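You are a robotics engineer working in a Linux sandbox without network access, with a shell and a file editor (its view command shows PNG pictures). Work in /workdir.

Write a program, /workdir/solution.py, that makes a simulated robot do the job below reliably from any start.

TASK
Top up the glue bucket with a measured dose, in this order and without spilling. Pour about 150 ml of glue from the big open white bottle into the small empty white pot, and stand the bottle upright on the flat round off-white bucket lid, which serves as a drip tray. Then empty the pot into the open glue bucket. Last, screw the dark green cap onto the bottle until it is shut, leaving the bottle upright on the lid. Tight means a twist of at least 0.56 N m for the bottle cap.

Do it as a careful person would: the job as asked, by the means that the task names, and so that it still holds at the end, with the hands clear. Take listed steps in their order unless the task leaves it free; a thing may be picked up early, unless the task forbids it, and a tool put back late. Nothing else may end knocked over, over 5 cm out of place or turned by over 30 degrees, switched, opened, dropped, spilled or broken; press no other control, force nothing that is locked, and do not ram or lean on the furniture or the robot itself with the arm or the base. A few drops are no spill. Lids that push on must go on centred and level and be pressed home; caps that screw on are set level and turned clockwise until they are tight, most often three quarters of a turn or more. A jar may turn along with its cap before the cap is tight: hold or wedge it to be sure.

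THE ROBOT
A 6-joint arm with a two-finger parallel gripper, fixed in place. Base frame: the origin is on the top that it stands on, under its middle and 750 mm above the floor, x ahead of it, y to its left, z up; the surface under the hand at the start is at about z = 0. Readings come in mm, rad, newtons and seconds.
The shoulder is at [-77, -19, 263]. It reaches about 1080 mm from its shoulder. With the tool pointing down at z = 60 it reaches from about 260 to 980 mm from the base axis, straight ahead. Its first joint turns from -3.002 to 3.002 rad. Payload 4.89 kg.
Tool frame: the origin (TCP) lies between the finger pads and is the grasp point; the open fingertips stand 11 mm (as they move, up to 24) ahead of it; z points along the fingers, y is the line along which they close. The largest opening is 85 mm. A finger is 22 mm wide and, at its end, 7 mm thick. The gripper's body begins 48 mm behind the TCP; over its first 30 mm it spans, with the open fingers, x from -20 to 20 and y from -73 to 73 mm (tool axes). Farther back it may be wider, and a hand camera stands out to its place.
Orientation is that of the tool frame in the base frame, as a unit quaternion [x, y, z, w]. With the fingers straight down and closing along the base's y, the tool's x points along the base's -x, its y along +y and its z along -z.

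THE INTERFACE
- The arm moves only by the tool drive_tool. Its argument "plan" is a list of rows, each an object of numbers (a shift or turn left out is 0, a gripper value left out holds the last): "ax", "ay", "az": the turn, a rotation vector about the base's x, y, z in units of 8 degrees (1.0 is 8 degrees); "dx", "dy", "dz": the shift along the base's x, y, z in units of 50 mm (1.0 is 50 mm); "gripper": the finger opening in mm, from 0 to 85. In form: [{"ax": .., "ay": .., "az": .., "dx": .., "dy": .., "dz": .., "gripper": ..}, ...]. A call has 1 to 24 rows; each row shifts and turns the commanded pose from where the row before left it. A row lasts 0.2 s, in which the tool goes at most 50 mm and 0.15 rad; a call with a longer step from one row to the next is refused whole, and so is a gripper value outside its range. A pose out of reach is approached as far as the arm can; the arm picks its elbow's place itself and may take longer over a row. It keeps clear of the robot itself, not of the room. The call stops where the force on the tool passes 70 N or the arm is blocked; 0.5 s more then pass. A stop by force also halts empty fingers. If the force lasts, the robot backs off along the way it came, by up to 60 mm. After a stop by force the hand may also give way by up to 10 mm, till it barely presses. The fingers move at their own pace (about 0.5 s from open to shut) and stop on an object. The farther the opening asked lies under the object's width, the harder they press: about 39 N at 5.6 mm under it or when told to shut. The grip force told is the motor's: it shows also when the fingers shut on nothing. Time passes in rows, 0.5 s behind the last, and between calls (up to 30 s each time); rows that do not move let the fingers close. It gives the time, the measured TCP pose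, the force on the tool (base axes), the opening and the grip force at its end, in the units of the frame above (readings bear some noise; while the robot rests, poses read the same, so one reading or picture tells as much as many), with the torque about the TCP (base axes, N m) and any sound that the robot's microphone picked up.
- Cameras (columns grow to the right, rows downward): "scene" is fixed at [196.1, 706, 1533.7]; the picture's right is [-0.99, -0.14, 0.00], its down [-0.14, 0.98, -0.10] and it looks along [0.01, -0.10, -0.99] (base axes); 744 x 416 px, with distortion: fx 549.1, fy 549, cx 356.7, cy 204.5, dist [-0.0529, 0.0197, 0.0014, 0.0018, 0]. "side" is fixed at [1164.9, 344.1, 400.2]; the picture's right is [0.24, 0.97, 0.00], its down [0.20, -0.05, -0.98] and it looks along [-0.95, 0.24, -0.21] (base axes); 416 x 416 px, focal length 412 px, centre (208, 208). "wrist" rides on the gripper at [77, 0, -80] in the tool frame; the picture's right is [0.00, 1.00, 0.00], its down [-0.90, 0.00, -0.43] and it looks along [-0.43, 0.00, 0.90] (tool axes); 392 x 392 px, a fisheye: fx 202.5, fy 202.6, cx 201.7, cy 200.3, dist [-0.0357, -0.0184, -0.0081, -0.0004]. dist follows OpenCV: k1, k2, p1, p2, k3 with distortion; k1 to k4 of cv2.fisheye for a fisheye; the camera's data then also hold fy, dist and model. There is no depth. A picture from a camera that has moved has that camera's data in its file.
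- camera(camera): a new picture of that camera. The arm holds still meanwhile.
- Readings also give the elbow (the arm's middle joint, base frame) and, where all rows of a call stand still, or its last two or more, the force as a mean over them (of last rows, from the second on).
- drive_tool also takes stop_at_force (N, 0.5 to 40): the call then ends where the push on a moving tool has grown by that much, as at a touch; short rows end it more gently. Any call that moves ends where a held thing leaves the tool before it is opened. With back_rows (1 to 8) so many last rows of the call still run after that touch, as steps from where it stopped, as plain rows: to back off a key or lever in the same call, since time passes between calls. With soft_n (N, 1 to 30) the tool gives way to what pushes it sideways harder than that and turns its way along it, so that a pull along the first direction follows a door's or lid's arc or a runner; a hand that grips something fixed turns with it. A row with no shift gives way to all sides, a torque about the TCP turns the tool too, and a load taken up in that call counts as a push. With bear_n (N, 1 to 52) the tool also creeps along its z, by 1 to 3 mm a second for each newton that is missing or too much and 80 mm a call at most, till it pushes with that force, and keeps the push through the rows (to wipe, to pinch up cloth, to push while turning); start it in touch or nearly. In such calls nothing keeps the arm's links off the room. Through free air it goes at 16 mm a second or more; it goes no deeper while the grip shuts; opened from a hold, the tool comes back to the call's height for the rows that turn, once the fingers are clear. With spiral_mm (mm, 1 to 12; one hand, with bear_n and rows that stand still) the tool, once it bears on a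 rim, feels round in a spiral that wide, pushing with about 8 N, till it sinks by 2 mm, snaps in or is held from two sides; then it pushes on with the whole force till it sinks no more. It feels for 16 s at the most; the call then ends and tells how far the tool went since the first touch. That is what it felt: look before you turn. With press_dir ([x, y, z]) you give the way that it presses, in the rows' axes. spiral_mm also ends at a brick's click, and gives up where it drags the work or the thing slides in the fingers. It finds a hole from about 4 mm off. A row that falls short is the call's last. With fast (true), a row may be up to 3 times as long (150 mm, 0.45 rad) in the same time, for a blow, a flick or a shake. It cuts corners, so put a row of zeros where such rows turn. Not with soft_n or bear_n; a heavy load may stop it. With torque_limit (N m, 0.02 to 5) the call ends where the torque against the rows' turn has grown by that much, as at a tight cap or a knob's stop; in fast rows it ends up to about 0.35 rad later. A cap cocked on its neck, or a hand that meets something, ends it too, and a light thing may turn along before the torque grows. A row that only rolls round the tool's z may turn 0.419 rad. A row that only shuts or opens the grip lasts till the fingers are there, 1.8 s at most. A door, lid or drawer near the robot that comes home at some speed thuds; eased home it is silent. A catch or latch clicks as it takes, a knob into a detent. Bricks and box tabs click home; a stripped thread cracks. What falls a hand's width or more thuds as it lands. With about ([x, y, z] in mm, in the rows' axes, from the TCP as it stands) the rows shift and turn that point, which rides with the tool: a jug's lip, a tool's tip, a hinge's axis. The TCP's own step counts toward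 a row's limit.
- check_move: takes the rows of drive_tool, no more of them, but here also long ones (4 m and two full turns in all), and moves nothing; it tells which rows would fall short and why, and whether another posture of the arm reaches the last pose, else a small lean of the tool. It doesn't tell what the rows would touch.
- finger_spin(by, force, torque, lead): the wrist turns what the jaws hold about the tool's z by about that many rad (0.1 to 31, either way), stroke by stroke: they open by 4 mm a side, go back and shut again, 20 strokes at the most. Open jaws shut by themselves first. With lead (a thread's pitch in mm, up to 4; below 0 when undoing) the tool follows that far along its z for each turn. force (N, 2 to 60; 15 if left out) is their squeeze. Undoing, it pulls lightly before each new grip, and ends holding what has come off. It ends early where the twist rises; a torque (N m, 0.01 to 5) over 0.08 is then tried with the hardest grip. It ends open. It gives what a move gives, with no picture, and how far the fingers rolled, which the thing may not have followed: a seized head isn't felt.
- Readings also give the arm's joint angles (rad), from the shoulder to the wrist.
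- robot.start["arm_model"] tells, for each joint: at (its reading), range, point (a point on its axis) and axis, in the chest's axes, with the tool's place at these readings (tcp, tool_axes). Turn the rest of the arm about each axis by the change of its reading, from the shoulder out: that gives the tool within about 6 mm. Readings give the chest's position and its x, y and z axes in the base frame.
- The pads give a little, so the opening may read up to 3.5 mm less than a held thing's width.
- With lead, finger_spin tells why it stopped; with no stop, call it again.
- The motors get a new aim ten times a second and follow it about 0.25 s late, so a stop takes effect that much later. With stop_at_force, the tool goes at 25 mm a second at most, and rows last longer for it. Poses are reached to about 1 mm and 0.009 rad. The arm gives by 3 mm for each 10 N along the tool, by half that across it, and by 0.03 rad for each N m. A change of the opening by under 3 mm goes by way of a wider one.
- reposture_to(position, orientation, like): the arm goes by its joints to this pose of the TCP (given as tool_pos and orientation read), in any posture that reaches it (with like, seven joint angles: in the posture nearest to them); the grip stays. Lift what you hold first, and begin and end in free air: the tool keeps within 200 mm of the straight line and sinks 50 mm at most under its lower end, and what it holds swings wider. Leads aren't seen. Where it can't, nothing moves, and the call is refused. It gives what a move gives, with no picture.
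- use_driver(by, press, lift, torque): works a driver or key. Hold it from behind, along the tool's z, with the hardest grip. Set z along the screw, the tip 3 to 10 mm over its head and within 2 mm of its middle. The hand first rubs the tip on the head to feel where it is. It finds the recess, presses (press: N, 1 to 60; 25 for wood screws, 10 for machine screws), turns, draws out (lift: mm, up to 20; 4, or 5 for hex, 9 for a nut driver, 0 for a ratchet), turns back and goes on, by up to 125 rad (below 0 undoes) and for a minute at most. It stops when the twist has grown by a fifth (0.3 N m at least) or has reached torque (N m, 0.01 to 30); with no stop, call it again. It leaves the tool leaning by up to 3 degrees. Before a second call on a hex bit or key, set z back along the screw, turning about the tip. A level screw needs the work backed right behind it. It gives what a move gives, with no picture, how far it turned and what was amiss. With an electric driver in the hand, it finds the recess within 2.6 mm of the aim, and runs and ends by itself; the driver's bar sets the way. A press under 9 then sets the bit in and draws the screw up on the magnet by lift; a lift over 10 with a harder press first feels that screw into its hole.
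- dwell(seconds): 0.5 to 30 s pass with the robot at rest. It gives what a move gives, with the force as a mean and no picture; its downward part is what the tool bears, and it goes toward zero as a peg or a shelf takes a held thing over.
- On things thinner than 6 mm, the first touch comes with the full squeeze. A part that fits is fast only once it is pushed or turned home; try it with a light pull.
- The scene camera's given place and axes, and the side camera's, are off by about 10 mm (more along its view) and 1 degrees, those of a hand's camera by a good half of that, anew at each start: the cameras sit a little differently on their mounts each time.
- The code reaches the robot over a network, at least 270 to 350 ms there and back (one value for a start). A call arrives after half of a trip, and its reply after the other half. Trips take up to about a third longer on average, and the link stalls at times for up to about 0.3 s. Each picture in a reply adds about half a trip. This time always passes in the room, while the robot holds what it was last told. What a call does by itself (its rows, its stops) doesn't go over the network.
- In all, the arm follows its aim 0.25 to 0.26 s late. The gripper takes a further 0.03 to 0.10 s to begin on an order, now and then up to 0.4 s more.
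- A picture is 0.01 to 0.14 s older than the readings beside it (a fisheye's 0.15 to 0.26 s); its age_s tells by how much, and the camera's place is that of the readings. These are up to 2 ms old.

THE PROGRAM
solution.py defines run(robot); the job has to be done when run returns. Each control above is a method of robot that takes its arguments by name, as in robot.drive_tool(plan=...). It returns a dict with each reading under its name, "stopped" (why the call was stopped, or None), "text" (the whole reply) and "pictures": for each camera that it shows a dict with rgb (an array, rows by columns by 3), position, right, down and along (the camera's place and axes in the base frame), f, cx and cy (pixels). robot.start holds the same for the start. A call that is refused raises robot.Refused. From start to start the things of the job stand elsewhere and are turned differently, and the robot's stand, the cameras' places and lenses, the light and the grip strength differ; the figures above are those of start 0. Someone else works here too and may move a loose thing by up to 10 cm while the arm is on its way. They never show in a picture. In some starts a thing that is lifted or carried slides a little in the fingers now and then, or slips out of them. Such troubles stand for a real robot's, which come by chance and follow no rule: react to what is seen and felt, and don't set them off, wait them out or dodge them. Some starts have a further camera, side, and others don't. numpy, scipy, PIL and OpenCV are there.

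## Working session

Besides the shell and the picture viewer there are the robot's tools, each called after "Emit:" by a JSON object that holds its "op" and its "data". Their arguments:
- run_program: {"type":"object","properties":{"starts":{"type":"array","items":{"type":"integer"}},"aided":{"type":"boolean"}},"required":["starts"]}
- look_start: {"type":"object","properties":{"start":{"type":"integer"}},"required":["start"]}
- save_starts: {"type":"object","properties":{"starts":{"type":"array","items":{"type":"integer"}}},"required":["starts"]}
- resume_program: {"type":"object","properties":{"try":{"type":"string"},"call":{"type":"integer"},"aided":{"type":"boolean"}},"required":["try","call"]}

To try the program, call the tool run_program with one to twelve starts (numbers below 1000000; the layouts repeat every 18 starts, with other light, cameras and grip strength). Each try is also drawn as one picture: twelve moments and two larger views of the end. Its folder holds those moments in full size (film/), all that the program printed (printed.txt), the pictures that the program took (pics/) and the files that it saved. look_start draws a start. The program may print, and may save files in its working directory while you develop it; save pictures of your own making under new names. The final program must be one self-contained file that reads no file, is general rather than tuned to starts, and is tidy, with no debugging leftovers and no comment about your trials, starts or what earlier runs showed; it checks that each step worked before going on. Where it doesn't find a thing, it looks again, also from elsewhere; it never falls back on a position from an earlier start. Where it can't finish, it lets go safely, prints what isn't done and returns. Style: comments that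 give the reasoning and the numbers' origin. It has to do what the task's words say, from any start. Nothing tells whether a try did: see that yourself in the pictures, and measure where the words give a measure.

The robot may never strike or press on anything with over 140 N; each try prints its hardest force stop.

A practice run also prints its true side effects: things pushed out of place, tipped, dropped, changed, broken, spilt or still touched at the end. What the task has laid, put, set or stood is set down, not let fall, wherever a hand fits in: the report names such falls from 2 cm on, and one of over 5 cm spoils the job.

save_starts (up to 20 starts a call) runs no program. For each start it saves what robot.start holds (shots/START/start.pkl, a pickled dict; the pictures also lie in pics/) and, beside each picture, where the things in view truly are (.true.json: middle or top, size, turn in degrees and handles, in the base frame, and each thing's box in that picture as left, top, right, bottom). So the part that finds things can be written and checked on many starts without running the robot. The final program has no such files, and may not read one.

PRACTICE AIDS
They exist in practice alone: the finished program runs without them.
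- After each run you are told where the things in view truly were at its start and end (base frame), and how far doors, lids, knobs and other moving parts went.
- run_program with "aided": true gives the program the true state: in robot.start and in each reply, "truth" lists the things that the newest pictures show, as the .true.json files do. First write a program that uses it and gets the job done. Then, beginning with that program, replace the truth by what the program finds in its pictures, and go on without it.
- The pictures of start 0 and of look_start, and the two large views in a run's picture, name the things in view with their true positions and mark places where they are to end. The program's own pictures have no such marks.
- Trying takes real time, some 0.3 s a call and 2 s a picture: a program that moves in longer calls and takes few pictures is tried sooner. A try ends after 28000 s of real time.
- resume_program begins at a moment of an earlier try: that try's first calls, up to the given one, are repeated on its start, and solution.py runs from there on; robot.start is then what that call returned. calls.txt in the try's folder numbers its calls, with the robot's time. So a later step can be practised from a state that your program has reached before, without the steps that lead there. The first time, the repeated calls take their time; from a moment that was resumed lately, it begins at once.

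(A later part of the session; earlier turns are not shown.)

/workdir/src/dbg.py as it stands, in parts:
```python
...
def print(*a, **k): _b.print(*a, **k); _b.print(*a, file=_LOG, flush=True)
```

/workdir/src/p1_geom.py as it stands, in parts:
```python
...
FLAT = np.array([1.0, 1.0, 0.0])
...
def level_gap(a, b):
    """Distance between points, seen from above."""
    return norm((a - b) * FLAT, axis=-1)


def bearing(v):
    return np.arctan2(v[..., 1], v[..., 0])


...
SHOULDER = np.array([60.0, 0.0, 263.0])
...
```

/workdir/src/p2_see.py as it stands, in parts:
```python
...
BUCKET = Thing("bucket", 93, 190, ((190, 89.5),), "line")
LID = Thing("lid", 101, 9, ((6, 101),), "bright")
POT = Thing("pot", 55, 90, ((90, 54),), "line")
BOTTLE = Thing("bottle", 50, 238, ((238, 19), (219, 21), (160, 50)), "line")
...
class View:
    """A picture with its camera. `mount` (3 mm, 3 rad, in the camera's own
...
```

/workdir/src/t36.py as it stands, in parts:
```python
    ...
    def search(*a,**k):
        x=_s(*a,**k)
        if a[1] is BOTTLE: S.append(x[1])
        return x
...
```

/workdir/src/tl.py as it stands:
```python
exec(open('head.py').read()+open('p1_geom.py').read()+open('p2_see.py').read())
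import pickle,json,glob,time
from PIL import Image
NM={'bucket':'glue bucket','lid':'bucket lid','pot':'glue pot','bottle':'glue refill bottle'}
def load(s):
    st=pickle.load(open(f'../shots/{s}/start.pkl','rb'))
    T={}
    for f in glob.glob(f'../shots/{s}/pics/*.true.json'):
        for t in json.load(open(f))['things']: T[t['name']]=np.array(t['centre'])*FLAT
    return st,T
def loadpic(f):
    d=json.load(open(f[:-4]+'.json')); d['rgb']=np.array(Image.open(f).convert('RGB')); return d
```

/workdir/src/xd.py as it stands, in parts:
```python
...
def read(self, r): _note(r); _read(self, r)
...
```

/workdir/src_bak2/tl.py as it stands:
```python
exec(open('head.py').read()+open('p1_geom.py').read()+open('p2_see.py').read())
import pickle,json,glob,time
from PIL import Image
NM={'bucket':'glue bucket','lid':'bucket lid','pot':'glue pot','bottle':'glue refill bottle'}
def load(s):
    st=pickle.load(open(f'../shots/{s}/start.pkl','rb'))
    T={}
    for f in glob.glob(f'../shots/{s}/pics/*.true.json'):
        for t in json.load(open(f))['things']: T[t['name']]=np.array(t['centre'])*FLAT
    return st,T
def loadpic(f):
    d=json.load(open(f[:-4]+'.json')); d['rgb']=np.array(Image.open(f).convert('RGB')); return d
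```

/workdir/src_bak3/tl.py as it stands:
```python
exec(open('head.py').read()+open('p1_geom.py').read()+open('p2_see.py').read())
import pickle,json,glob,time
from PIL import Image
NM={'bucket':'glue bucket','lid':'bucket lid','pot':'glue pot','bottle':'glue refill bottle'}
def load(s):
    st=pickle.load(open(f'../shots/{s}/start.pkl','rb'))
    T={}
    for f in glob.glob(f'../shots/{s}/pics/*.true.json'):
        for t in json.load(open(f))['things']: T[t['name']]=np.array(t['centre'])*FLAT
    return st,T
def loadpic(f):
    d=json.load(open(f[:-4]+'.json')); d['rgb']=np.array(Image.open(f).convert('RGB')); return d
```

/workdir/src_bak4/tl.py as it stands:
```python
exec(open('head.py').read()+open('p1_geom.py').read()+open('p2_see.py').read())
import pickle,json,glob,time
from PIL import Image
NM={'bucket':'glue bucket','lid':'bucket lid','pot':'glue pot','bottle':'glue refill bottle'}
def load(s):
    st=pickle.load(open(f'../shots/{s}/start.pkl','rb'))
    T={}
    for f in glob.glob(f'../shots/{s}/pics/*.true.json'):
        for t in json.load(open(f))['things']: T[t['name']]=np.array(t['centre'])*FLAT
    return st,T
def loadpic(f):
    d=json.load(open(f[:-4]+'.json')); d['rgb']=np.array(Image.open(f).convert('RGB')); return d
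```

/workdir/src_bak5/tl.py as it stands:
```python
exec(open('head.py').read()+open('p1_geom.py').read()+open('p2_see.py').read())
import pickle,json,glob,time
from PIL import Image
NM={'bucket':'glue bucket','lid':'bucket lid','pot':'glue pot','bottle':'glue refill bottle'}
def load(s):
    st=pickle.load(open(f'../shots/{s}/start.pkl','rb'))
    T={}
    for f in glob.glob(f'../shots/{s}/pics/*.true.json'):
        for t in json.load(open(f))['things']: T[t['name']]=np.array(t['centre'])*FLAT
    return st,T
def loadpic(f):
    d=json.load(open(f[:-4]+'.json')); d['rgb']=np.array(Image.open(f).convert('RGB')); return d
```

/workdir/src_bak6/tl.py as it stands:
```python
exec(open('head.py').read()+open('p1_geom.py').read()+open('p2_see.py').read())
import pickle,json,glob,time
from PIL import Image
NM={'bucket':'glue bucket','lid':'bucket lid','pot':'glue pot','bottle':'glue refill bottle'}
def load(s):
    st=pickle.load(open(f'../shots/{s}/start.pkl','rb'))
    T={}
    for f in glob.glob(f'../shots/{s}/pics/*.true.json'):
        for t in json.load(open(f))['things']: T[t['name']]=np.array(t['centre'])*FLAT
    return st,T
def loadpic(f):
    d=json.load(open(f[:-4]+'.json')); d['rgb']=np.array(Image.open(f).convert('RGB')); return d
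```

```bash
cd /workdir/src; cat > t40.py <<'E'
exec(open('tl.py').read())
np.set_printoptions(linewidth=220,suppress=True,precision=1)
import re,os
# true lid/bucket places per layout
TR={}
for s in range(18):
    st,T=load(s); TR[s]=T
seen=set()
for d in sorted(glob.glob('../runs/*_start*'))+[f'../shots/{s}' for s in range(18)]:
    m=re.search(r'(\d+)$',d); s=int(m.group(1))
    if s in seen: continue
    f=d+'/pics/000_scene.png'
    if not os.path.exists(f): continue
    seen.add(s)
    p=loadpic(f)
    for k in ('position','right','down','along'): p[k]=np.array(p[k])
    v=View(p); T=TR[s%18]
    out=[]
    for th in (LID,BUCKET,POT,BOTTLE):
        pl,sc=search([v],th,SHOULDER*FLAT,1100,3.5)
        t=T.get(NM[th.name])
        out.append('%s %s %.2f err %s'%(th.name,pl[:2].round(),sc,'?' if t is None else int(level_gap(pl,t))))
    print(s,' | '.join(out))
for s in range(18): print(s,{k:(v[:2], round(float(bearing(v-SHOULDER)),2), int(level_gap(v,SHOULDER))) for k,v in TR[s].items() if k in NM.values() or 'cap' in k})
E
time python t40.py
```

```text
16 lid [522. 186.] 0.70 err 5 | bucket [526. 483.] 0.84 err 8 | pot [708. 154.] 0.76 err 258 | bottle [588.  -7.] 0.65 err 188
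2 lid [277. 651.] 0.74 err 31 | bucket [260. 350.] 0.82 err 28 | pot [-500.  774.] 0.79 err 891 | bottle [137. 906.] 0.72 err 26
0 lid [288. 648.] 0.80 err 11 | bucket [277. 654.] 0.81 err 334 | pot [-458.  724.] 0.83 err 1077 | bottle [284. 844.] 0.73 err 9
1 lid [ 494. -217.] 0.81 err 23 | bucket [714. -14.] 0.79 err 24 | pot [ 350. -392.] 0.78 err 20 | bottle [ 700. -497.] 0.65 err 24
3 lid [302. 612.] 0.82 err 22 | bucket [288. 315.] 0.86 err 20 | pot [462. 850.] 0.80 err 23 | bottle [221. 780.] 0.65 err 23
4 lid [316. 616.] 0.79 err 35 | bucket [302. 318.] 0.70 err 32 | pot [252. 816.] 0.76 err 272 | bottle [252. 819.] 0.72 err 29
5 lid [228. 868.] 0.73 err 19 | bucket [277. 332.] 0.84 err 12 | pot [557. 868.] 0.74 err 15 | bottle [ 42. 665.] 0.65 err 11
6 lid [280. 623.] 0.60 err 3 | bucket [242. 651.] 0.74 err 329 | pot [116. 906.] 0.82 err 339 | bottle [112. 900.] 0.79 err 8
7 lid [302. 581.] 0.71 err 21 | bucket [274. 287.] 0.79 err 14 | pot [568. 812.] 0.73 err 20 | bottle [112. 840.] 0.75 err 18
14 lid [238. 721.] 0.78 err 11 | bucket [274. 262.] 0.85 err 11 | pot [592. 648.] 0.76 err 7 | bottle [ 39. 637.] 0.65 err 13
10 lid [358. 630.] 0.78 err 29 | bucket [344. 336.] 0.79 err 27 | pot [564. 868.] 0.73 err 25 | bottle [182. 830.] 0.64 err 23
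12 lid [319. 602.] 0.77 err 21 | bucket [312. 304.] 0.69 err 19 | pot [280. 858.] 0.78 err 426 | bottle [277. 858.] 0.71 err 18
13 lid [403. 630.] 0.79 err 13 | bucket [280. 301.] 0.75 err 24 | pot [210. 805.] 0.80 err 393 | bottle [207. 812.] 0.77 err 12
9 lid [294. 623.] 0.81 err 14 | bucket [288. 322.] 0.80 err 18 | pot [564. 742.] 0.76 err 14 | bottle [288. 833.] 0.72 err 10
20 lid [288. 620.] 0.78 err 7 | bucket [288. 644.] 0.78 err 321 | pot [400. 826.] 0.79 err 10 | bottle [148. 878.] 0.72 err 10
38 lid [308. 630.] 0.71 err 30 | bucket [294. 336.] 0.86 err 28 | pot [410. 836.] 0.72 err 21 | bottle [158. 886.] 0.77 err 21
11 lid [302. 626.] 0.81 err 22 | bucket [284. 329.] 0.83 err 16 | pot [165. 844.] 0.78 err 413 | bottle [162. 850.] 0.76 err 22
8 lid [291. 626.] 0.76 err 12 | bucket [277. 326.] 0.86 err 8 | pot [-482.  735.] 0.84 err 962 | bottle [214. 854.] 0.74 err 7
15 lid [280. 630.] 0.71 err 10 | bucket [263. 332.] 0.88 err 11 | pot [470. 749.] 0.74 err 7 | bottle [ 70. 690.] 0.68 err 9
17 lid [235. 626.] 0.77 err 17 | bucket [252. 326.] 0.86 err 16 | pot [140. 864.] 0.79 err 366 | bottle [140. 858.] 0.77 err 17
108 lid [294. 662.] 0.65 err 6 | bucket [294. 676.] 0.81 err 353 | pot [288. 864.] 0.75 err 379 | bottle [288. 858.] 0.72 err 5
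109 lid [ 512. -252.] 0.73 err 20 | bucket [725. -46.] 0.80 err 14 | pot [ 361. -427.] 0.78 err 24 | bottle [ 714. -532.] 0.67 err 20
110 lid [280. 612.] 0.74 err 7 | bucket [270. 315.] 0.86 err 8 | pot [-496.  724.] 0.84 err 892 | bottle [140. 872.] 0.76 err 9
111 lid [280. 630.] 0.76 err 10 | bucket [270. 329.] 0.81 err 6 | pot [196. 791.] 0.79 err 254 | bottle [196. 798.] 0.78 err 12
112 lid [316. 626.] 0.79 err 36 | bucket [294. 329.] 0.82 err 26 | pot [263. 826.] 0.77 err 269 | bottle [252. 826.] 0.72 err 29
113 lid [214. 868.] 0.81 err 15 | bucket [270. 332.] 0.83 err 9 | pot [ 28. 668.] 0.77 err 549 | bottle [ 36. 665.] 0.66 err 9
114 lid [284. 654.] 0.72 err 34 | bucket [266. 658.] 0.80 err 335 | pot [459. 903.] 0.78 err 28 | bottle [123. 924.] 0.73 err 31
115 lid [291. 536.] 0.80 err 26 | bucket [274. 248.] 0.80 err 24 | pot [ 95. 798.] 0.84 err 458 | bottle [106. 802.] 0.70 err 22
116 lid [260. 626.] 0.77 err 21 | bucket [246. 329.] 0.84 err 24 | pot [186. 868.] 0.77 err 354 | bottle [190. 861.] 0.73 err 18
117 lid [274. 630.] 0.80 err 11 | bucket [256. 326.] 0.84 err 13 | pot [274. 836.] 0.80 err 293 | bottle [277. 840.] 0.75 err 9
118 lid [316. 609.] 0.79 err 18 | bucket [305. 312.] 0.81 err 18 | pot [148. 808.] 0.80 err 395 | bottle [151. 812.] 0.74 err 12
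119 lid [288. 606.] 0.77 err 16 | bucket [280. 637.] 0.81 err 314 | pot [557. 679.] 0.79 err 14 | bottle [148. 830.] 0.74 err 14
120 lid [-136. -144.] 0.64 err 894 | bucket [344. 336.] 0.86 err 27 | pot [711. 766.] 0.73 err 15 | bottle [305. 872.] 0.70 err 20
121 lid [386. 640.] 0.74 err 12 | bucket [260. 318.] 0.84 err 10 | pot [588. 791.] 0.77 err 15 | bottle [196. 819.] 0.72 err 13
122 lid [232. 742.] 0.72 err 11 | bucket [263. 284.] 0.86 err 12 | pot [582. 665.] 0.72 err 15 | bottle [ 32. 658.] 0.72 err 9
123 lid [302. 612.] 0.67 err 22 | bucket [256. 620.] 0.73 err 296 | pot [ 88. 672.] 0.76 err 391 | bottle [ 84. 676.] 0.68 err 13
124 lid [529. 192.] 0.74 err 15 | bucket [540. 490.] 0.86 err 15 | pot [571. -38.] 0.79 err 22 | bottle [714. 154.] 0.67 err 15
125 lid [249. 616.] 0.72 err 3 | bucket [242. 637.] 0.82 err 315 | pot [-510.  735.] 0.85 err 1026 | bottle [158. 850.] 0.75 err 3
126 lid [260. 690.] 0.75 err 41 | bucket [294. 357.] 0.88 err 41 | pot [585. 707.] 0.77 err 43 | bottle [260. 878.] 0.70 err 35
127 lid [ 480. -262.] 0.74 err 27 | bucket [704. -56.] 0.84 err 20 | pot [ 333. -434.] 0.76 err 24 | bottle [ 694. -539.] 0.70 err 18
128 lid [260. 665.] 0.75 err 49 | bucket [260. 690.] 0.78 err 366 | pot [109. 920.] 0.79 err 295 | bottle [116. 917.] 0.72 err 42
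129 lid [263. 602.] 0.74 err 24 | bucket [249. 301.] 0.76 err 29 | pot [428. 840.] 0.82 err 24 | bottle [182. 770.] 0.70 err 22
130 lid [284. 640.] 0.71 err 20 | bucket [277. 340.] 0.83 err 18 | pot [-493.  738.] 0.74 err 980 | bottle [224. 836.] 0.72 err 15
133 lid [302. 564.] 0.79 err 10 | bucket [274. 273.] 0.81 err 4 | pot [116. 830.] 0.80 err 438 | bottle [109. 822.] 0.71 err 6
0 {'glue refill bottle': (array([284., 853.]), 1.31, 881), 'glue pot': (array([618., 678.]), 0.88, 878), 'bucket lid': (array([288., 659.]), 1.24, 697), 'glue bucket': (array([319., 323.]), 0.89, 414)}
1 {'glue refill bottle': (array([ 697., -521.]), -0.69, 822), 'glue pot': (array([ 342., -411.]), -0.97, 498), 'bucket lid': (array([ 495., -240.]), -0.5, 496), 'glue bucket': (array([713., -38.]), -0.06, 654)}
2 {'glue refill bottle': (array([137., 880.]), 1.48, 883), 'glue pot': (array([390., 830.]), 1.19, 893), 'bucket lid': (array([280., 620.]), 1.23, 657), 'glue bucket': (array([269., 323.]), 1.0, 384)}
3 {'glue refill bottle': (array([198., 786.]), 1.4, 798), 'glue pot': (array([441., 861.]), 1.15, 941), 'bucket lid': (array([280., 620.]), 1.23, 657), 'glue bucket': (array([269., 323.]), 1.0, 384)}
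4 {'glue refill bottle': (array([223., 821.]), 1.37, 837), 'glue pot': (array([485., 673.]), 1.01, 795), 'bucket lid': (array([280., 620.]), 1.23, 657), 'glue bucket': (array([269., 323.]), 1.0, 384)}
5 {'glue refill bottle': (array([ 35., 656.]), 1.61, 656), 'glue pot': (array([544., 859.]), 1.06, 985), 'bucket lid': (array([215., 853.]), 1.39, 866), 'glue bucket': (array([269., 323.]), 1.0, 384)}
6 {'glue refill bottle': (array([118., 893.]), 1.51, 894), 'glue pot': (array([454., 875.]), 1.15, 959), 'bucket lid': (array([280., 620.]), 1.23, 657), 'glue bucket': (array([269., 323.]), 1.0, 384)}
7 {'glue refill bottle': (array([103., 824.]), 1.52, 825), 'glue pot': (array([553., 797.]), 1.02, 937), 'bucket lid': (array([291., 562.]), 1.18, 607), 'glue bucket': (array([269., 273.]), 0.92, 343)}
8 {'glue refill bottle': (array([207., 856.]), 1.4, 868), 'glue pot': (array([478., 667.]), 1.01, 787), 'bucket lid': (array([280., 620.]), 1.23, 657), 'glue bucket': (array([269., 323.]), 1.0, 384)}
9 {'glue refill bottle': (array([277., 831.]), 1.32, 858), 'glue pot': (array([550., 737.]), 0.98, 885), 'bucket lid': (array([280., 620.]), 1.23, 657), 'glue bucket': (array([269., 323.]), 1.0, 384)}
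10 {'glue refill bottle': (array([161., 820.]), 1.45, 826), 'glue pot': (array([540., 861.]), 1.06, 985), 'bucket lid': (array([330., 620.]), 1.16, 676), 'glue bucket': (array([319., 323.]), 0.89, 414)}
11 {'glue refill bottle': (array([141., 842.]), 1.47, 845), 'glue pot': (array([550., 692.]), 0.95, 847), 'bucket lid': (array([280., 620.]), 1.23, 657), 'glue bucket': (array([269., 323.]), 1.0, 384)}
12 {'glue refill bottle': (array([285., 874.]), 1.32, 902), 'glue pot': (array([696., 762.]), 0.88, 992), 'bucket lid': (array([330., 620.]), 1.16, 676), 'glue bucket': (array([319., 323.]), 0.89, 414)}
13 {'glue refill bottle': (array([209., 824.]), 1.39, 837), 'glue pot': (array([604., 793.]), 0.97, 961), 'bucket lid': (array([398., 642.]), 1.09, 725), 'glue bucket': (array([269., 323.]), 1.0, 384)}
14 {'glue refill bottle': (array([ 37., 650.]), 1.61, 650), 'glue pot': (array([593., 655.]), 0.89, 844), 'bucket lid': (array([238., 732.]), 1.33, 753), 'glue bucket': (array([269., 273.]), 0.92, 343)}
15 {'glue refill bottle': (array([ 72., 680.]), 1.55, 680), 'glue pot': (array([473., 742.]), 1.06, 849), 'bucket lid': (array([280., 620.]), 1.23, 657), 'glue bucket': (array([269., 323.]), 1.0, 384)}
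16 {'glue refill bottle': (array([707., 140.]), 0.21, 661), 'glue pot': (array([559., -57.]), -0.11, 502), 'bucket lid': (array([520., 180.]), 0.37, 493), 'glue bucket': (array([531., 477.]), 0.79, 670)}
17 {'glue refill bottle': (array([158., 854.]), 1.46, 859), 'glue pot': (array([507., 867.]), 1.09, 975), 'bucket lid': (array([251., 619.]), 1.27, 647), 'glue bucket': (array([269., 323.]), 1.0, 384)}
real	1m36.124s
user	0m58.215s
sys	0m5.449s
```

View /workdir/runs/053_start120/pics/000_scene.png

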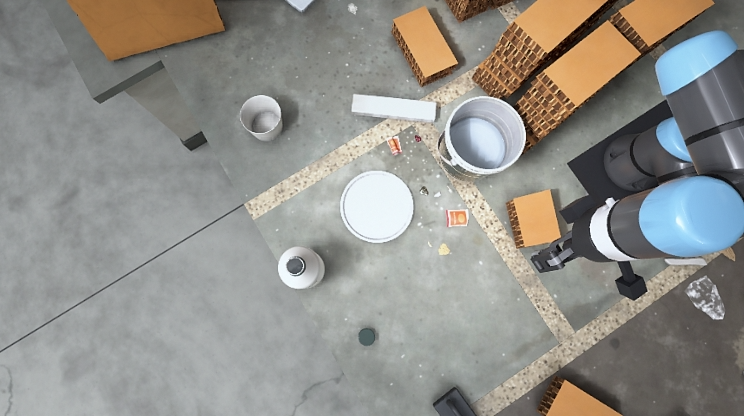

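```bash
cd /workdir/runs; for s in 129 133; do echo == $s; grep -v spot 053_start$s/log.txt | awk '/Poured/{f=1} 1' | cut -c1-230 | sed -n '/grasp/,$p' | grep -n -B32 -A4 'STOP.*left\|STOP.*slip\|STOP.*held' | tail -60; done
```

```text
== 129
12-# 77 go<settle<approach 1  p [246.1 774.8 259.7] F [-0.4 -0.4 -1.1] T [ 0.01 -0.02 -0.01] w 85.4 q6 0.85 
13-# 78 go<settle<approach 1  p [246.3 774.9 259.8] F [0.1 0.3 0.2] T [0.01 0.01 0.  ] w 85.4 q6 0.85 
14-# 79 go<settle<approach 1  p [246.4 774.8 261. ] F [ 0.1 -0.7  0.6] T [ 0.04  0.04 -0.01] w 85.4 q6 0.84 
15-# 82 touch<grasp<take 4 {'stop_at_force': 6} p [201.6 785.7 230.9] F [0.  0.9 0.4] T [ 0.02 -0.03 -0.04] w 85.4 q6 0.92 
16-# 83 go<settle<grasp 1  p [201.8 785.6 231. ] F [ 0.  -0.1 -0.3] T [0.   0.   0.04] w 85.4 q6 0.92 
17-# 84 go<settle<grasp 1  p [198.5 786.2 233.7] F [-0.3 -0.6  1. ] T [-0.02  0.02 -0.03] w 85.4 q6 0.92 
18-# 86 grip<grasp<take 1  p [198.7 785.9 233.6] F [ 0.  -0.5  0. ] T [-0.01  0.   -0.07] w 38.8 q6 0.92 
19-# 88 move_held<carry<carry_up 5  p [200.9 771.  268.6] F [  0.    0.6 -11. ] T [ 0.01 -0.06 -0.02] w 36.8 q6 0.82 
20-# 90 touch<carry_up<fill_pot 7 {'stop_at_force': 4} p [200.3 771.6 246.7] F [ -0.4  -0.1 -11.2] T [-0.05 -0.07  0.02] w 36.8 q6 0.82 
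21-# 91 go<carry_up<fill_pot 1  p [198.4 771.8 268.6] F [ -0.8   0.2 -11.4] T [ 0.02  0.05 -0.01] w 36.8 q6 0.82 
22-# 102 move_held<carry<carry_up 39  p [257.5 337.2 462. ] F [  0.6   0.1 -11.4] T [ 0.02 -0.05  0.03] w 36.2 q6 0.70 
23-# 106 touch<fill_pot<insist 6 {'stop_at_force': 6} p [256.8 336.  374. ] F [  0.1   0.  -11.1] T [-0.02  0.03 -0.01] w 36.2 q6 0.70 
24-# 107 go<settle<fill_pot 1  p [256.8 336.  374.1] F [  0.    0.2 -11.3] T [0.03 0.03 0.01] w 36.2 q6 0.70 
25-# 108 go<settle<fill_pot 1  p [258.6 334.9 373.2] F [ -0.4   0.4 -11.9] T [ 0.03 -0.01  0.  ] w 36.2 q6 0.70 
26-# 139 rest 30 [  0.     0.02 -11.44] [0.01 0.01 0.01] 36.2
27-# TIP peak 89.37 brink 84.90 poured 0.0
28-# 141 move_held<carry<tip_bottle 3  p [247.  351.  372.1] F [  0.6   0.9 -11.5] T [ 0.05  0.02 -0.04] w 36.2 q6 0.76 
29-# 144 move_held<carry<tip_bottle 12  p [163.9 465.8 357.1] F [ 3.7 -4.9 -6.5] T [-0.15 -0.03 -0.01] w 36.2 q6 1.88 
30-# 150 move_held<carry<tip_bottle 24  p [118.3 528.2 279.8] F [-0.6 -2.2 -2.7] T [ 0.15  0.05 -0.12] w 36.2 q6 2.28 
31-# 155 move_held<back_out<tip_bottle 22  p [248.  351.6 372.6] F [  0.4  -0.5 -10.7] T [-0.15 -0.03  0.02] w 36.2 q6 0.76 
32-# 156 go<dose<fill_pot 3  p [259.5 334.4 372.3] F [-0.8  0.  -9.9] T [-0.03  0.03  0.  ] w 36.2 q6 0.69 
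33-# 158 rest 1 [ -0.01   0.2  -10.43] [-0.02 -0.02  0.  ] 36.2
34-# 189 rest 30 [ -0.03   0.01 -10.16] [ 0.    0.03 -0.04] 36.2
35-# TIP peak 89.58 brink 85.14 poured 94.5
36-# 191 move_held<carry<tip_bottle 3  p [247.1 351.3 372.3] F [  0.2  -0.8 -10.4] T [-0.1  -0.04  0.04] w 36.2 q6 0.76 
37-# 194 move_held<carry<tip_bottle 12  p [162.5 466.3 356.3] F [ 2.9 -5.  -6.1] T [-0.12  0.02  0.07] w 36.2 q6 1.88 
38-# 200 move_held<carry<tip_bottle 24  p [118.2 528.3 278.4] F [ 1.  -4.2 -3.5] T [ 0.02  0.03 -0.21] w 36.2 q6 2.28 
39-# 205 move_held<back_out<tip_bottle 22  p [247.6 351.1 372.6] F [-0.5  0.2 -9.2] T [-0.05 -0.01  0.  ] w 36.2 q6 0.76 
40-# 206 go<dose<fill_pot 3  p [260.5 335.4 372.9] F [-0.2  1.4 -9. ] T [-0.03 -0.02 -0.02] w 36.2 q6 0.70 
41-# 208 rest 1 [ 0.13  0.02 -9.25] [ 0.02  0.02 -0.01] 36.2
42-# 239 rest 30 [-0.02  0.02 -9.38] [-0.01 -0.01  0.01] 36.2
43-Poured 152 ml.
44:# 245 move_held<carry<stand_bottle 37  p [269.1 447.6 462.9] F [0.5 0.4 0.8] T [0.01 0.02 0.01] w 0.0 q6 0.64 STOP stopped in row 17: the held thing left the tool; the commanded pose is now the measured on
45-Trouble while trying to stand the bottle on the lid: stopped in row 17: the held thing left the tool; the commanded pose is now the measured one.
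46-#    truth {}
47-#    truth {}
48-# 247 retreat<release<let_go 2  p [268.6 448.1 503.5] F [ 0.1  0.1 -0.2] T [-0.05 -0.03 -0.03] w 0.0 q6 0.65 
== 133
12-# 88 go<settle<approach 1  p [102.9 775.1 259.9] F [ 0.5 -0.1 -0.3] T [0.02 0.02 0.  ] w 85.4 q6 2.99 
13-# 90 go<settle<approach 1  p [102.8 775.1 259.9] F [ 0.4 -0.3  0.6] T [-0.03  0.03  0.01] w 85.4 q6 2.99 
14-# 91 go<settle<approach 1  p [103.2 776.  259.7] F [ 0.3 -0.2 -0.5] T [ 0.   -0.02 -0.01] w 85.4 q6 2.98 
15-# 94 touch<grasp<take 4 {'stop_at_force': 6} p [103.7 823.  232.7] F [ 0.2 -0.4  0.6] T [0.   0.03 0.04] w 85.4 q6 3.00 
16-# 95 go<settle<grasp 1  p [103.8 822.9 232.6] F [-0.  -0.  -0.1] T [ 0.01 -0.01 -0.03] w 85.4 q6 3.00 
17-# 96 go<settle<grasp 1  p [102.1 823.4 232.6] F [0.9 0.4 0.5] T [ 0.   -0.01  0.01] w 85.4 q6 3.00 
18-# 97 grip<grasp<take 1  p [102.6 823.3 232.7] F [ 0.7 -0.1  0.4] T [0.01 0.08 0.  ] w 38.7 q6 3.00 
19-# 105 move_held<carry<carry_up 30  p [323.8 535.6 266.3] F [ -0.2   0.5 -11.7] T [ 0.04  0.01 -0.03] w 36.7 q6 1.26 
20-# 107 touch<carry_up<fill_pot 4 {'stop_at_force': 4} p [323.8 535.1 255. ] F [  0.1  -0.6 -11.3] T [-0.01  0.01 -0.01] w 36.7 q6 1.26 
21-# 108 go<carry_up<fill_pot 1  p [323.2 535.9 265.4] F [  0.    0.3 -11.2] T [ 0.06  0.01 -0.02] w 36.7 q6 1.26 
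22-# 117 move_held<carry<carry_up 29  p [278.5 284.7 459.2] F [ -0.5  -0.3 -11.4] T [0.02 0.03 0.  ] w 36.1 q6 2.52 
23-# 121 touch<fill_pot<insist 6 {'stop_at_force': 6} p [278.1 284.8 372.2] F [ -0.1   0.4 -11.1] T [ 0.    0.02 -0.04] w 36.1 q6 2.52 
24-# 122 go<settle<fill_pot 1  p [278.1 284.9 372.4] F [  0.1  -0.1 -11.7] T [-0.02  0.03 -0.01] w 36.1 q6 2.52 
25-# 123 go<settle<fill_pot 1  p [279.9 285.3 373. ] F [ -0.1  -0.1 -11.6] T [0.03 0.03 0.02] w 36.1 q6 2.52 
26-# 154 rest 30 [ -0.04   0.06 -11.46] [-0.01  0.02 -0.02] 36.1
27-# TIP peak 89.37 brink 84.90 poured 0.0
28-# 156 move_held<carry<tip_bottle 3  p [293.3 300.4 373.4] F [ -0.2  -1.  -12.1] T [-0.18  0.12 -0.02] w 36.1 q6 2.68 
29-# 159 move_held<carry<tip_bottle 12  p [385.  408.9 356.8] F [-4.1 -6.2 -7.7] T [-0.07  0.04  0.  ] w 36.1 q6 2.90 
30-# 165 move_held<carry<tip_bottle 24  p [434.8 467.1 278.8] F [-1.9 -1.2 -2.5] T [ 0.03 -0.07 -0.07] w 36.1 q6 2.98 
31-# 170 move_held<back_out<tip_bottle 22  p [292.5 301.  372.7] F [ 0.9 -0.5 -9.8] T [-0.11  0.04 -0.01] w 36.1 q6 2.68 
32-# 172 go<dose<fill_pot 3  p [279.5 284.8 371.8] F [  0.6   0.4 -11.3] T [-0.02 -0.06  0.01] w 36.1 q6 2.51 
33-# 174 rest 1 [  0.27  -0.23 -10.35] [ 0.02 -0.02 -0.02] 36.1
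34-# 205 rest 30 [ -0.03   0.   -10.36] [0.03 0.01 0.  ] 36.1
35-# TIP peak 90.40 brink 85.74 poured 81.2
36-# 207 move_held<carry<tip_bottle 3  p [293.  300.9 372.9] F [  0.4  -0.2 -10.5] T [-0.06 -0.03 -0.02] w 36.1 q6 2.68 
37-# 210 move_held<carry<tip_bottle 12  p [385.1 410.2 356.2] F [-3.3 -4.8 -6.1] T [-0.1  -0.04  0.05] w 36.1 q6 2.90 
38-# 216 move_held<carry<tip_bottle 24  p [435.2 467.9 276.9] F [-0.7 -1.2 -1.7] T [ 0.07 -0.08  0.07] w 36.1 q6 2.98 
39-# 221 move_held<back_out<tip_bottle 22  p [293.2 302.  372.3] F [  0.6   0.7 -10.4] T [ 0.05 -0.04 -0.01] w 36.1 q6 2.69 
40-# 222 go<dose<fill_pot 3  p [281.4 286.1 372.9] F [-0.2  0.1 -9.1] T [0.05 0.   0.02] w 36.1 q6 2.53 
41-# 224 rest 1 [ 0.03 -0.05 -9.63] [0.01 0.   0.01] 36.1
42-# 255 rest 30 [-0.01 -0.01 -9.45] [-0.01  0.    0.  ] 36.1
43-Poured 148 ml.
44:# 260 move_held<carry<stand_bottle 45  p [290.  344.8 463.3] F [0.6 0.1 0. ] T [-0.01  0.01 -0.04] w 0.0 q6 2.35 STOP stopped in row 12: the held thing left the tool; the commanded pose is now the measured on
45-Trouble while trying to stand the bottle on the lid: stopped in row 12: the held thing left the tool; the commanded pose is now the measured one.
46-#    truth {}
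47-#    truth {}
48-# 262 retreat<release<let_go 2  p [289.2 344.1 503.7] F [-0.1  0.   0.1] T [-0.02  0.01 -0.01] w 0.0 q6 2.35 
```

```bash
cd /workdir/runs; for d in 03[5-9]_* 04*_* 05*_*; do [ -f $d/log.txt ] || continue; r=$(grep -h 'left the tool' $d/log.txt | grep '^#' | sed -E 's/^# ([0-9]+) ([^ ]+) ([0-9]+) .* p \[ *([-0-9.]+) +([-0-9.]+) +([-0-9.]+) *\].*in row ([0-9]+).*/t\1 \2 r\7\/\3 z\6;/' | tr '\n' ' '); echo "$d $r $(grep -h 'Poured' $d/log.txt | tr '\n' ' ') $(tail -1 $d/printed.txt | cut -c1-40)"; done
```

```text
051_start112 t246 move_held<carry<tip_bottle r5/12 z382.2;   WATCHDOG 274.3 2720.8942036628723
051_start14   WATCHDOG 1157.9 2703.752259492874
051_start3   Not done: pour 150 ml into the pot; stan
051_start7   WATCHDOG 1200.5 2410.8647186756134
052_start1 t295 move_held<carry<carry_up r7/14 z271.3;   WATCHDOG 329.8 1704.9470074176788
052_start12 t643 retreat<tighten_cap<close_bottle r9/9 z274.9;  Poured 150 ml.  Done.
052_start14 t643 retreat<tighten_cap<close_bottle r10/10 z276.;  Poured 174 ml.  Done.
052_start2 t623 retreat<tighten_cap<close_bottle r9/9 z274.8;  Poured 151 ml.  Done.
052_start7   Not done: pour 150 ml into the pot; stan
053_start120   Not done: find the things; pour 150 ml i
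053_start121 t509 retreat<tighten_cap<close_bottle r9/9 z275.8;  Poured 151 ml.  Done.
053_start122 t485 retreat<tighten_cap<close_bottle r10/10 z275.8; t531 retreat<tighten_cap<close_bottle r10/10 z276.8;  Poured 155 ml.  Done.
053_start123 t476 retreat<tighten_cap<close_bottle r8/9 z274.9;  Poured 148 ml.  Done.
053_start124 t478 retreat<tighten_cap<close_bottle r8/8 z275.7;  Poured 154 ml.  Done.
053_start125 t100 move_held<carry<carry_up r12/12 z268.5; t510 retreat<tighten_cap<close_bottle r9/9 z277.3;  Poured 168 ml.  Done.
053_start126 t534 retreat<tighten_cap<close_bottle r9/9 z274.9;  Poured 165 ml.  Done.
053_start127 t88 move_held<carry<carry_up r11/21 z258.6; t562 retreat<tighten_cap<close_bottle r8/8 z274.6;  Poured 159 ml.  Done.
053_start128 t502 retreat<tighten_cap<close_bottle r9/9 z276.;  Poured 171 ml.  Done.
053_start129 t245 move_held<carry<stand_bottle r17/37 z462.9;  Poured 152 ml.  Not done: stand the bottle on the lid; e
053_start130 t162 move_held<carry<tip_bottle r4/12 z380.7; t258 retreat<release<let_go r2/2 z287.5; t282 move_held<carry<carry_up r6/6 z266.2; t466 move_held<carry<stand_bottle r9/36 z270.9; t617 move_held<carry<put_cap_on r13/39 z48.8; t782 retreat<tighten_cap<close_bottle r9/9 z275.4;  Poured 151 ml.  Done.
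053_start133 t260 move_held<carry<stand_bottle r12/45 z463.3;  Poured 148 ml.  WATCHDOG 298.3 2599.4648683071136
```

```bash
cd /workdir/runs; for d in 0[2-5]*_*; do f=$d/printed.txt; [ -f $d/log.txt ] && f=$d/log.txt; grep -q 'Poured' $f || grep -q 'left the tool' $f || continue; r=$(grep -h 'left the tool' $f | grep '^#' | grep -v 'retreat<' | sed -E 's/^# ([0-9]+) ([^ ]+) ([0-9]+) .* p \[ *([-0-9.]+) +([-0-9.]+) +([-0-9.]+) *\].*in row ([0-9]+).*/t\1 \2 r\7\/\3 z\6;/' | sed 's/move_held<//g' | tr '\n' ' '); echo "$d $r $(grep -h 'Poured' $f | tr '\n' ' ') $(tail -1 $d/printed.txt | cut -c1-20)" | cut -c1-260; done
```

```text
036_start2 t320 carry<put_cap_on<close_bottle r11/33 z42.; t427 carry<put_cap_on<close_bottle r10/15 z266.;  Poured 165 ml.  Not done: screw the 
036_start5  Poured 166 ml.  Not done: screw the 
039_start20   back   [  2.7  -1.1 
040_start20   <run_path>.Trouble: 
041_start5 t326 go<tighten_cap<close_bottle r2/2 z279.9; t356 go<tighten_cap<close_bottle r2/2 z278.4; t387 go<tighten_cap<close_bottle r2/2 z279.1; t417 go<tighten_cap<close_bottle r2/2 z279.1; t447 go<tighten_cap<close_bottle r2/2 z278.7; t478 go<tighten_cap
044_start11  Poured 157 ml.  Done.
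044_start8  Poured 148 ml.  Not done: screw the 
046_start14 t404 push<twist_cap<tighten_cap r6/6 z274.6;  Poured 160 ml.  Done.
046_start15  Poured 165 ml.  Done.
046_start17 t98 carry<fill_pot r6/6 z260.7;  Poured 148 ml.  Not done: screw the 
046_start2 t225 carry<stand_bottle r7/12 z261.1;  Poured 145 ml.  Done.
047_start108 t338 carry<stand_bottle r10/10 z261.2;  Poured 147 ml.  Done.
047_start109 t80 carry<fill_pot r7/13 z253.6;  Poured 155 ml.  Done.
047_start110  Poured 148 ml.  Done.
047_start111 t155 tip_bottle<tip_bottle<dose r22/22 z376.7;   Not done: pour 150 m
047_start112 t87 carry<fill_pot r10/10 z257.9;  Poured 148 ml.  Done.
047_start113  Poured 140 ml.  Done.
047_start114 t298 back_out<stand_bottle r6/30 z264.6;  Poured 148 ml.  Done.
047_start115 t274 back_out<let_go<let_go r7/13 z322.2;   Not done: pour 150 m
047_start116  Poured 154 ml.  Done.
047_start117  Poured 146 ml.  Done.
047_start118  Poured 149 ml.  Done.
047_start119  Poured 145 ml.  Done.
050_start108  Poured 159 ml.  Done.
050_start111 t88 carry<carry_up r5/5 z268.3; t279 carry<stand_bottle r13/37 z268.1;  Poured 150 ml.  Done.
050_start112 t255 back_out<tip_bottle r20/22 z379.5;   Not done: pour 150 m
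050_start115  Poured 146 ml.  Done.
051_start112 t246 carry<tip_bottle r5/12 z382.2;   WATCHDOG 274.3 2720.
052_start1 t295 carry<carry_up r7/14 z271.3;   WATCHDOG 329.8 1704.
052_start12  Poured 150 ml.  Done.
052_start14  Poured 174 ml.  Done.
052_start2  Poured 151 ml.  Done.
053_start121  Poured 151 ml.  Done.
053_start122  Poured 155 ml.  Done.
053_start123  Poured 148 ml.  Done.
053_start124  Poured 154 ml.  Done.
053_start125 t100 carry<carry_up r12/12 z268.5;  Poured 168 ml.  Done.
053_start126  Poured 165 ml.  Done.
053_start127 t88 carry<carry_up r11/21 z258.6;  Poured 159 ml.  Done.
053_start128  Poured 171 ml.  Done.
053_start129 t245 carry<stand_bottle r17/37 z462.9;  Poured 152 ml.  Not done: stand the 
053_start130 t162 carry<tip_bottle r4/12 z380.7; t282 carry<carry_up r6/6 z266.2; t466 carry<stand_bottle r9/36 z270.9; t617 carry<put_cap_on r13/39 z48.8;  Poured 151 ml.  Done.
053_start133 t260 carry<stand_bottle r12/45 z463.3;  Poured 148 ml.  WATCHDOG 298.3 2599.grep: 049_start115/printed.txt: No such file or directory
grep: 049_start115/printed.txt: No such file or directory
```

```bash
cd /workdir/runs; for d in 04[0-9]_* 05*_*; do f=$d/printed.txt; [ -f $d/log.txt ] && f=$d/log.txt; r=$(grep -h 'TIP peak\|Poured' $f | sed -E 's/# TIP peak ([0-9.]+) brink ([0-9.]+) poured ([-0-9.]+)/[\3] \1/; s/Poured ([0-9]+) ml./[\1]/' | tr '\n' ' '); [ -n "$r" ] && echo "$d $r"; done
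```

```text
044_start11 [0.0] 89.37 [97.5] 89.63 [157] 
044_start8 [0.0] 89.37 [96.0] 89.73 [148] 
046_start14 [0.0] 89.37 [89.4] 90.17 [160] 
046_start15 [0.0] 89.37 [105.6] 89.09 [165] 
046_start17 [0.0] 89.37 [101.9] 89.33 [148] 
046_start2 [0.0] 89.37 [99.7] 89.48 [145] 
047_start108 [0.0] 89.37 [110.0] 88.62 [147] 
047_start109 [0.0] 89.37 [90.1] 89.85 [155] 
047_start110 [0.0] 89.37 [108.6] 88.71 [148] 
047_start111 [0.0] 89.37 
047_start112 [0.0] 89.37 [98.2] 89.35 [148] 
047_start113 [0.0] 89.37 [96.0] 89.48 [140] 
047_start114 [0.0] 89.37 [91.6] 89.76 [148] 
047_start115 [0.0] 89.37 [0.0] 89.37 [0.0] 89.37 
047_start116 [0.0] 89.37 [84.9] 90.17 [154] 
047_start117 [0.0] 89.37 [116.7] 88.21 [146] 
047_start118 [0.0] 89.37 [104.1] 88.98 [149] 
047_start119 [0.0] 89.37 [93.8] 89.62 [145] 
050_start1 [0.0] 89.37 
050_start108 [0.0] 89.37 [138.1] 86.89 [159] 
050_start111 [0.0] 89.37 [115.2] 88.30 [150] 
050_start112 [0.0] 89.37 [90.8] 89.80 
050_start115 [0.0] 89.37 [113.7] 88.39 [146] 
050_start14 [0.0] 89.37 
050_start3 [0.0] 89.37 
051_start112 [0.0] 89.37 [96.0] 89.48 [132.2] 89.42 
051_start14 [0.0] 89.37 
051_start3 [0.0] 89.37 
051_start7 [0.0] 89.37 
052_start1 [0.0] 89.37 
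052_start12 [0.0] 89.37 [95.3] 89.53 [150] 
052_start14 [0.0] 89.37 [92.3] 89.71 [174] 
052_start2 [0.0] 89.37 [99.7] 89.26 [151] 
052_start7 [0.0] 89.37 
053_start121 [0.0] 89.37 [117.4] 88.16 [151] 
053_start122 [0.0] 89.37 [115.2] 88.30 [155] 
053_start123 [0.0] 89.37 [95.3] 89.53 [148] 
053_start124 [0.0] 89.37 [94.5] 89.58 [154] 
053_start125 [0.0] 89.37 [95.3] 89.53 [168] 
053_start126 [0.0] 89.37 [115.2] 88.30 [135.2] 88.47 [165] 
053_start127 [0.0] 89.37 [125.6] 87.66 [138.8] 87.82 [159] 
053_start128 [0.0] 89.37 [116.7] 88.21 [171] 
053_start129 [0.0] 89.37 [94.5] 89.58 [152] 
053_start130 [0.0] 89.37 [1.5] 89.36 [98.2] 89.37 [151] 
053_start133 [0.0] 89.37 [81.2] 90.40 [148] grep: 049_start115/printed.txt: No such file or directory
```

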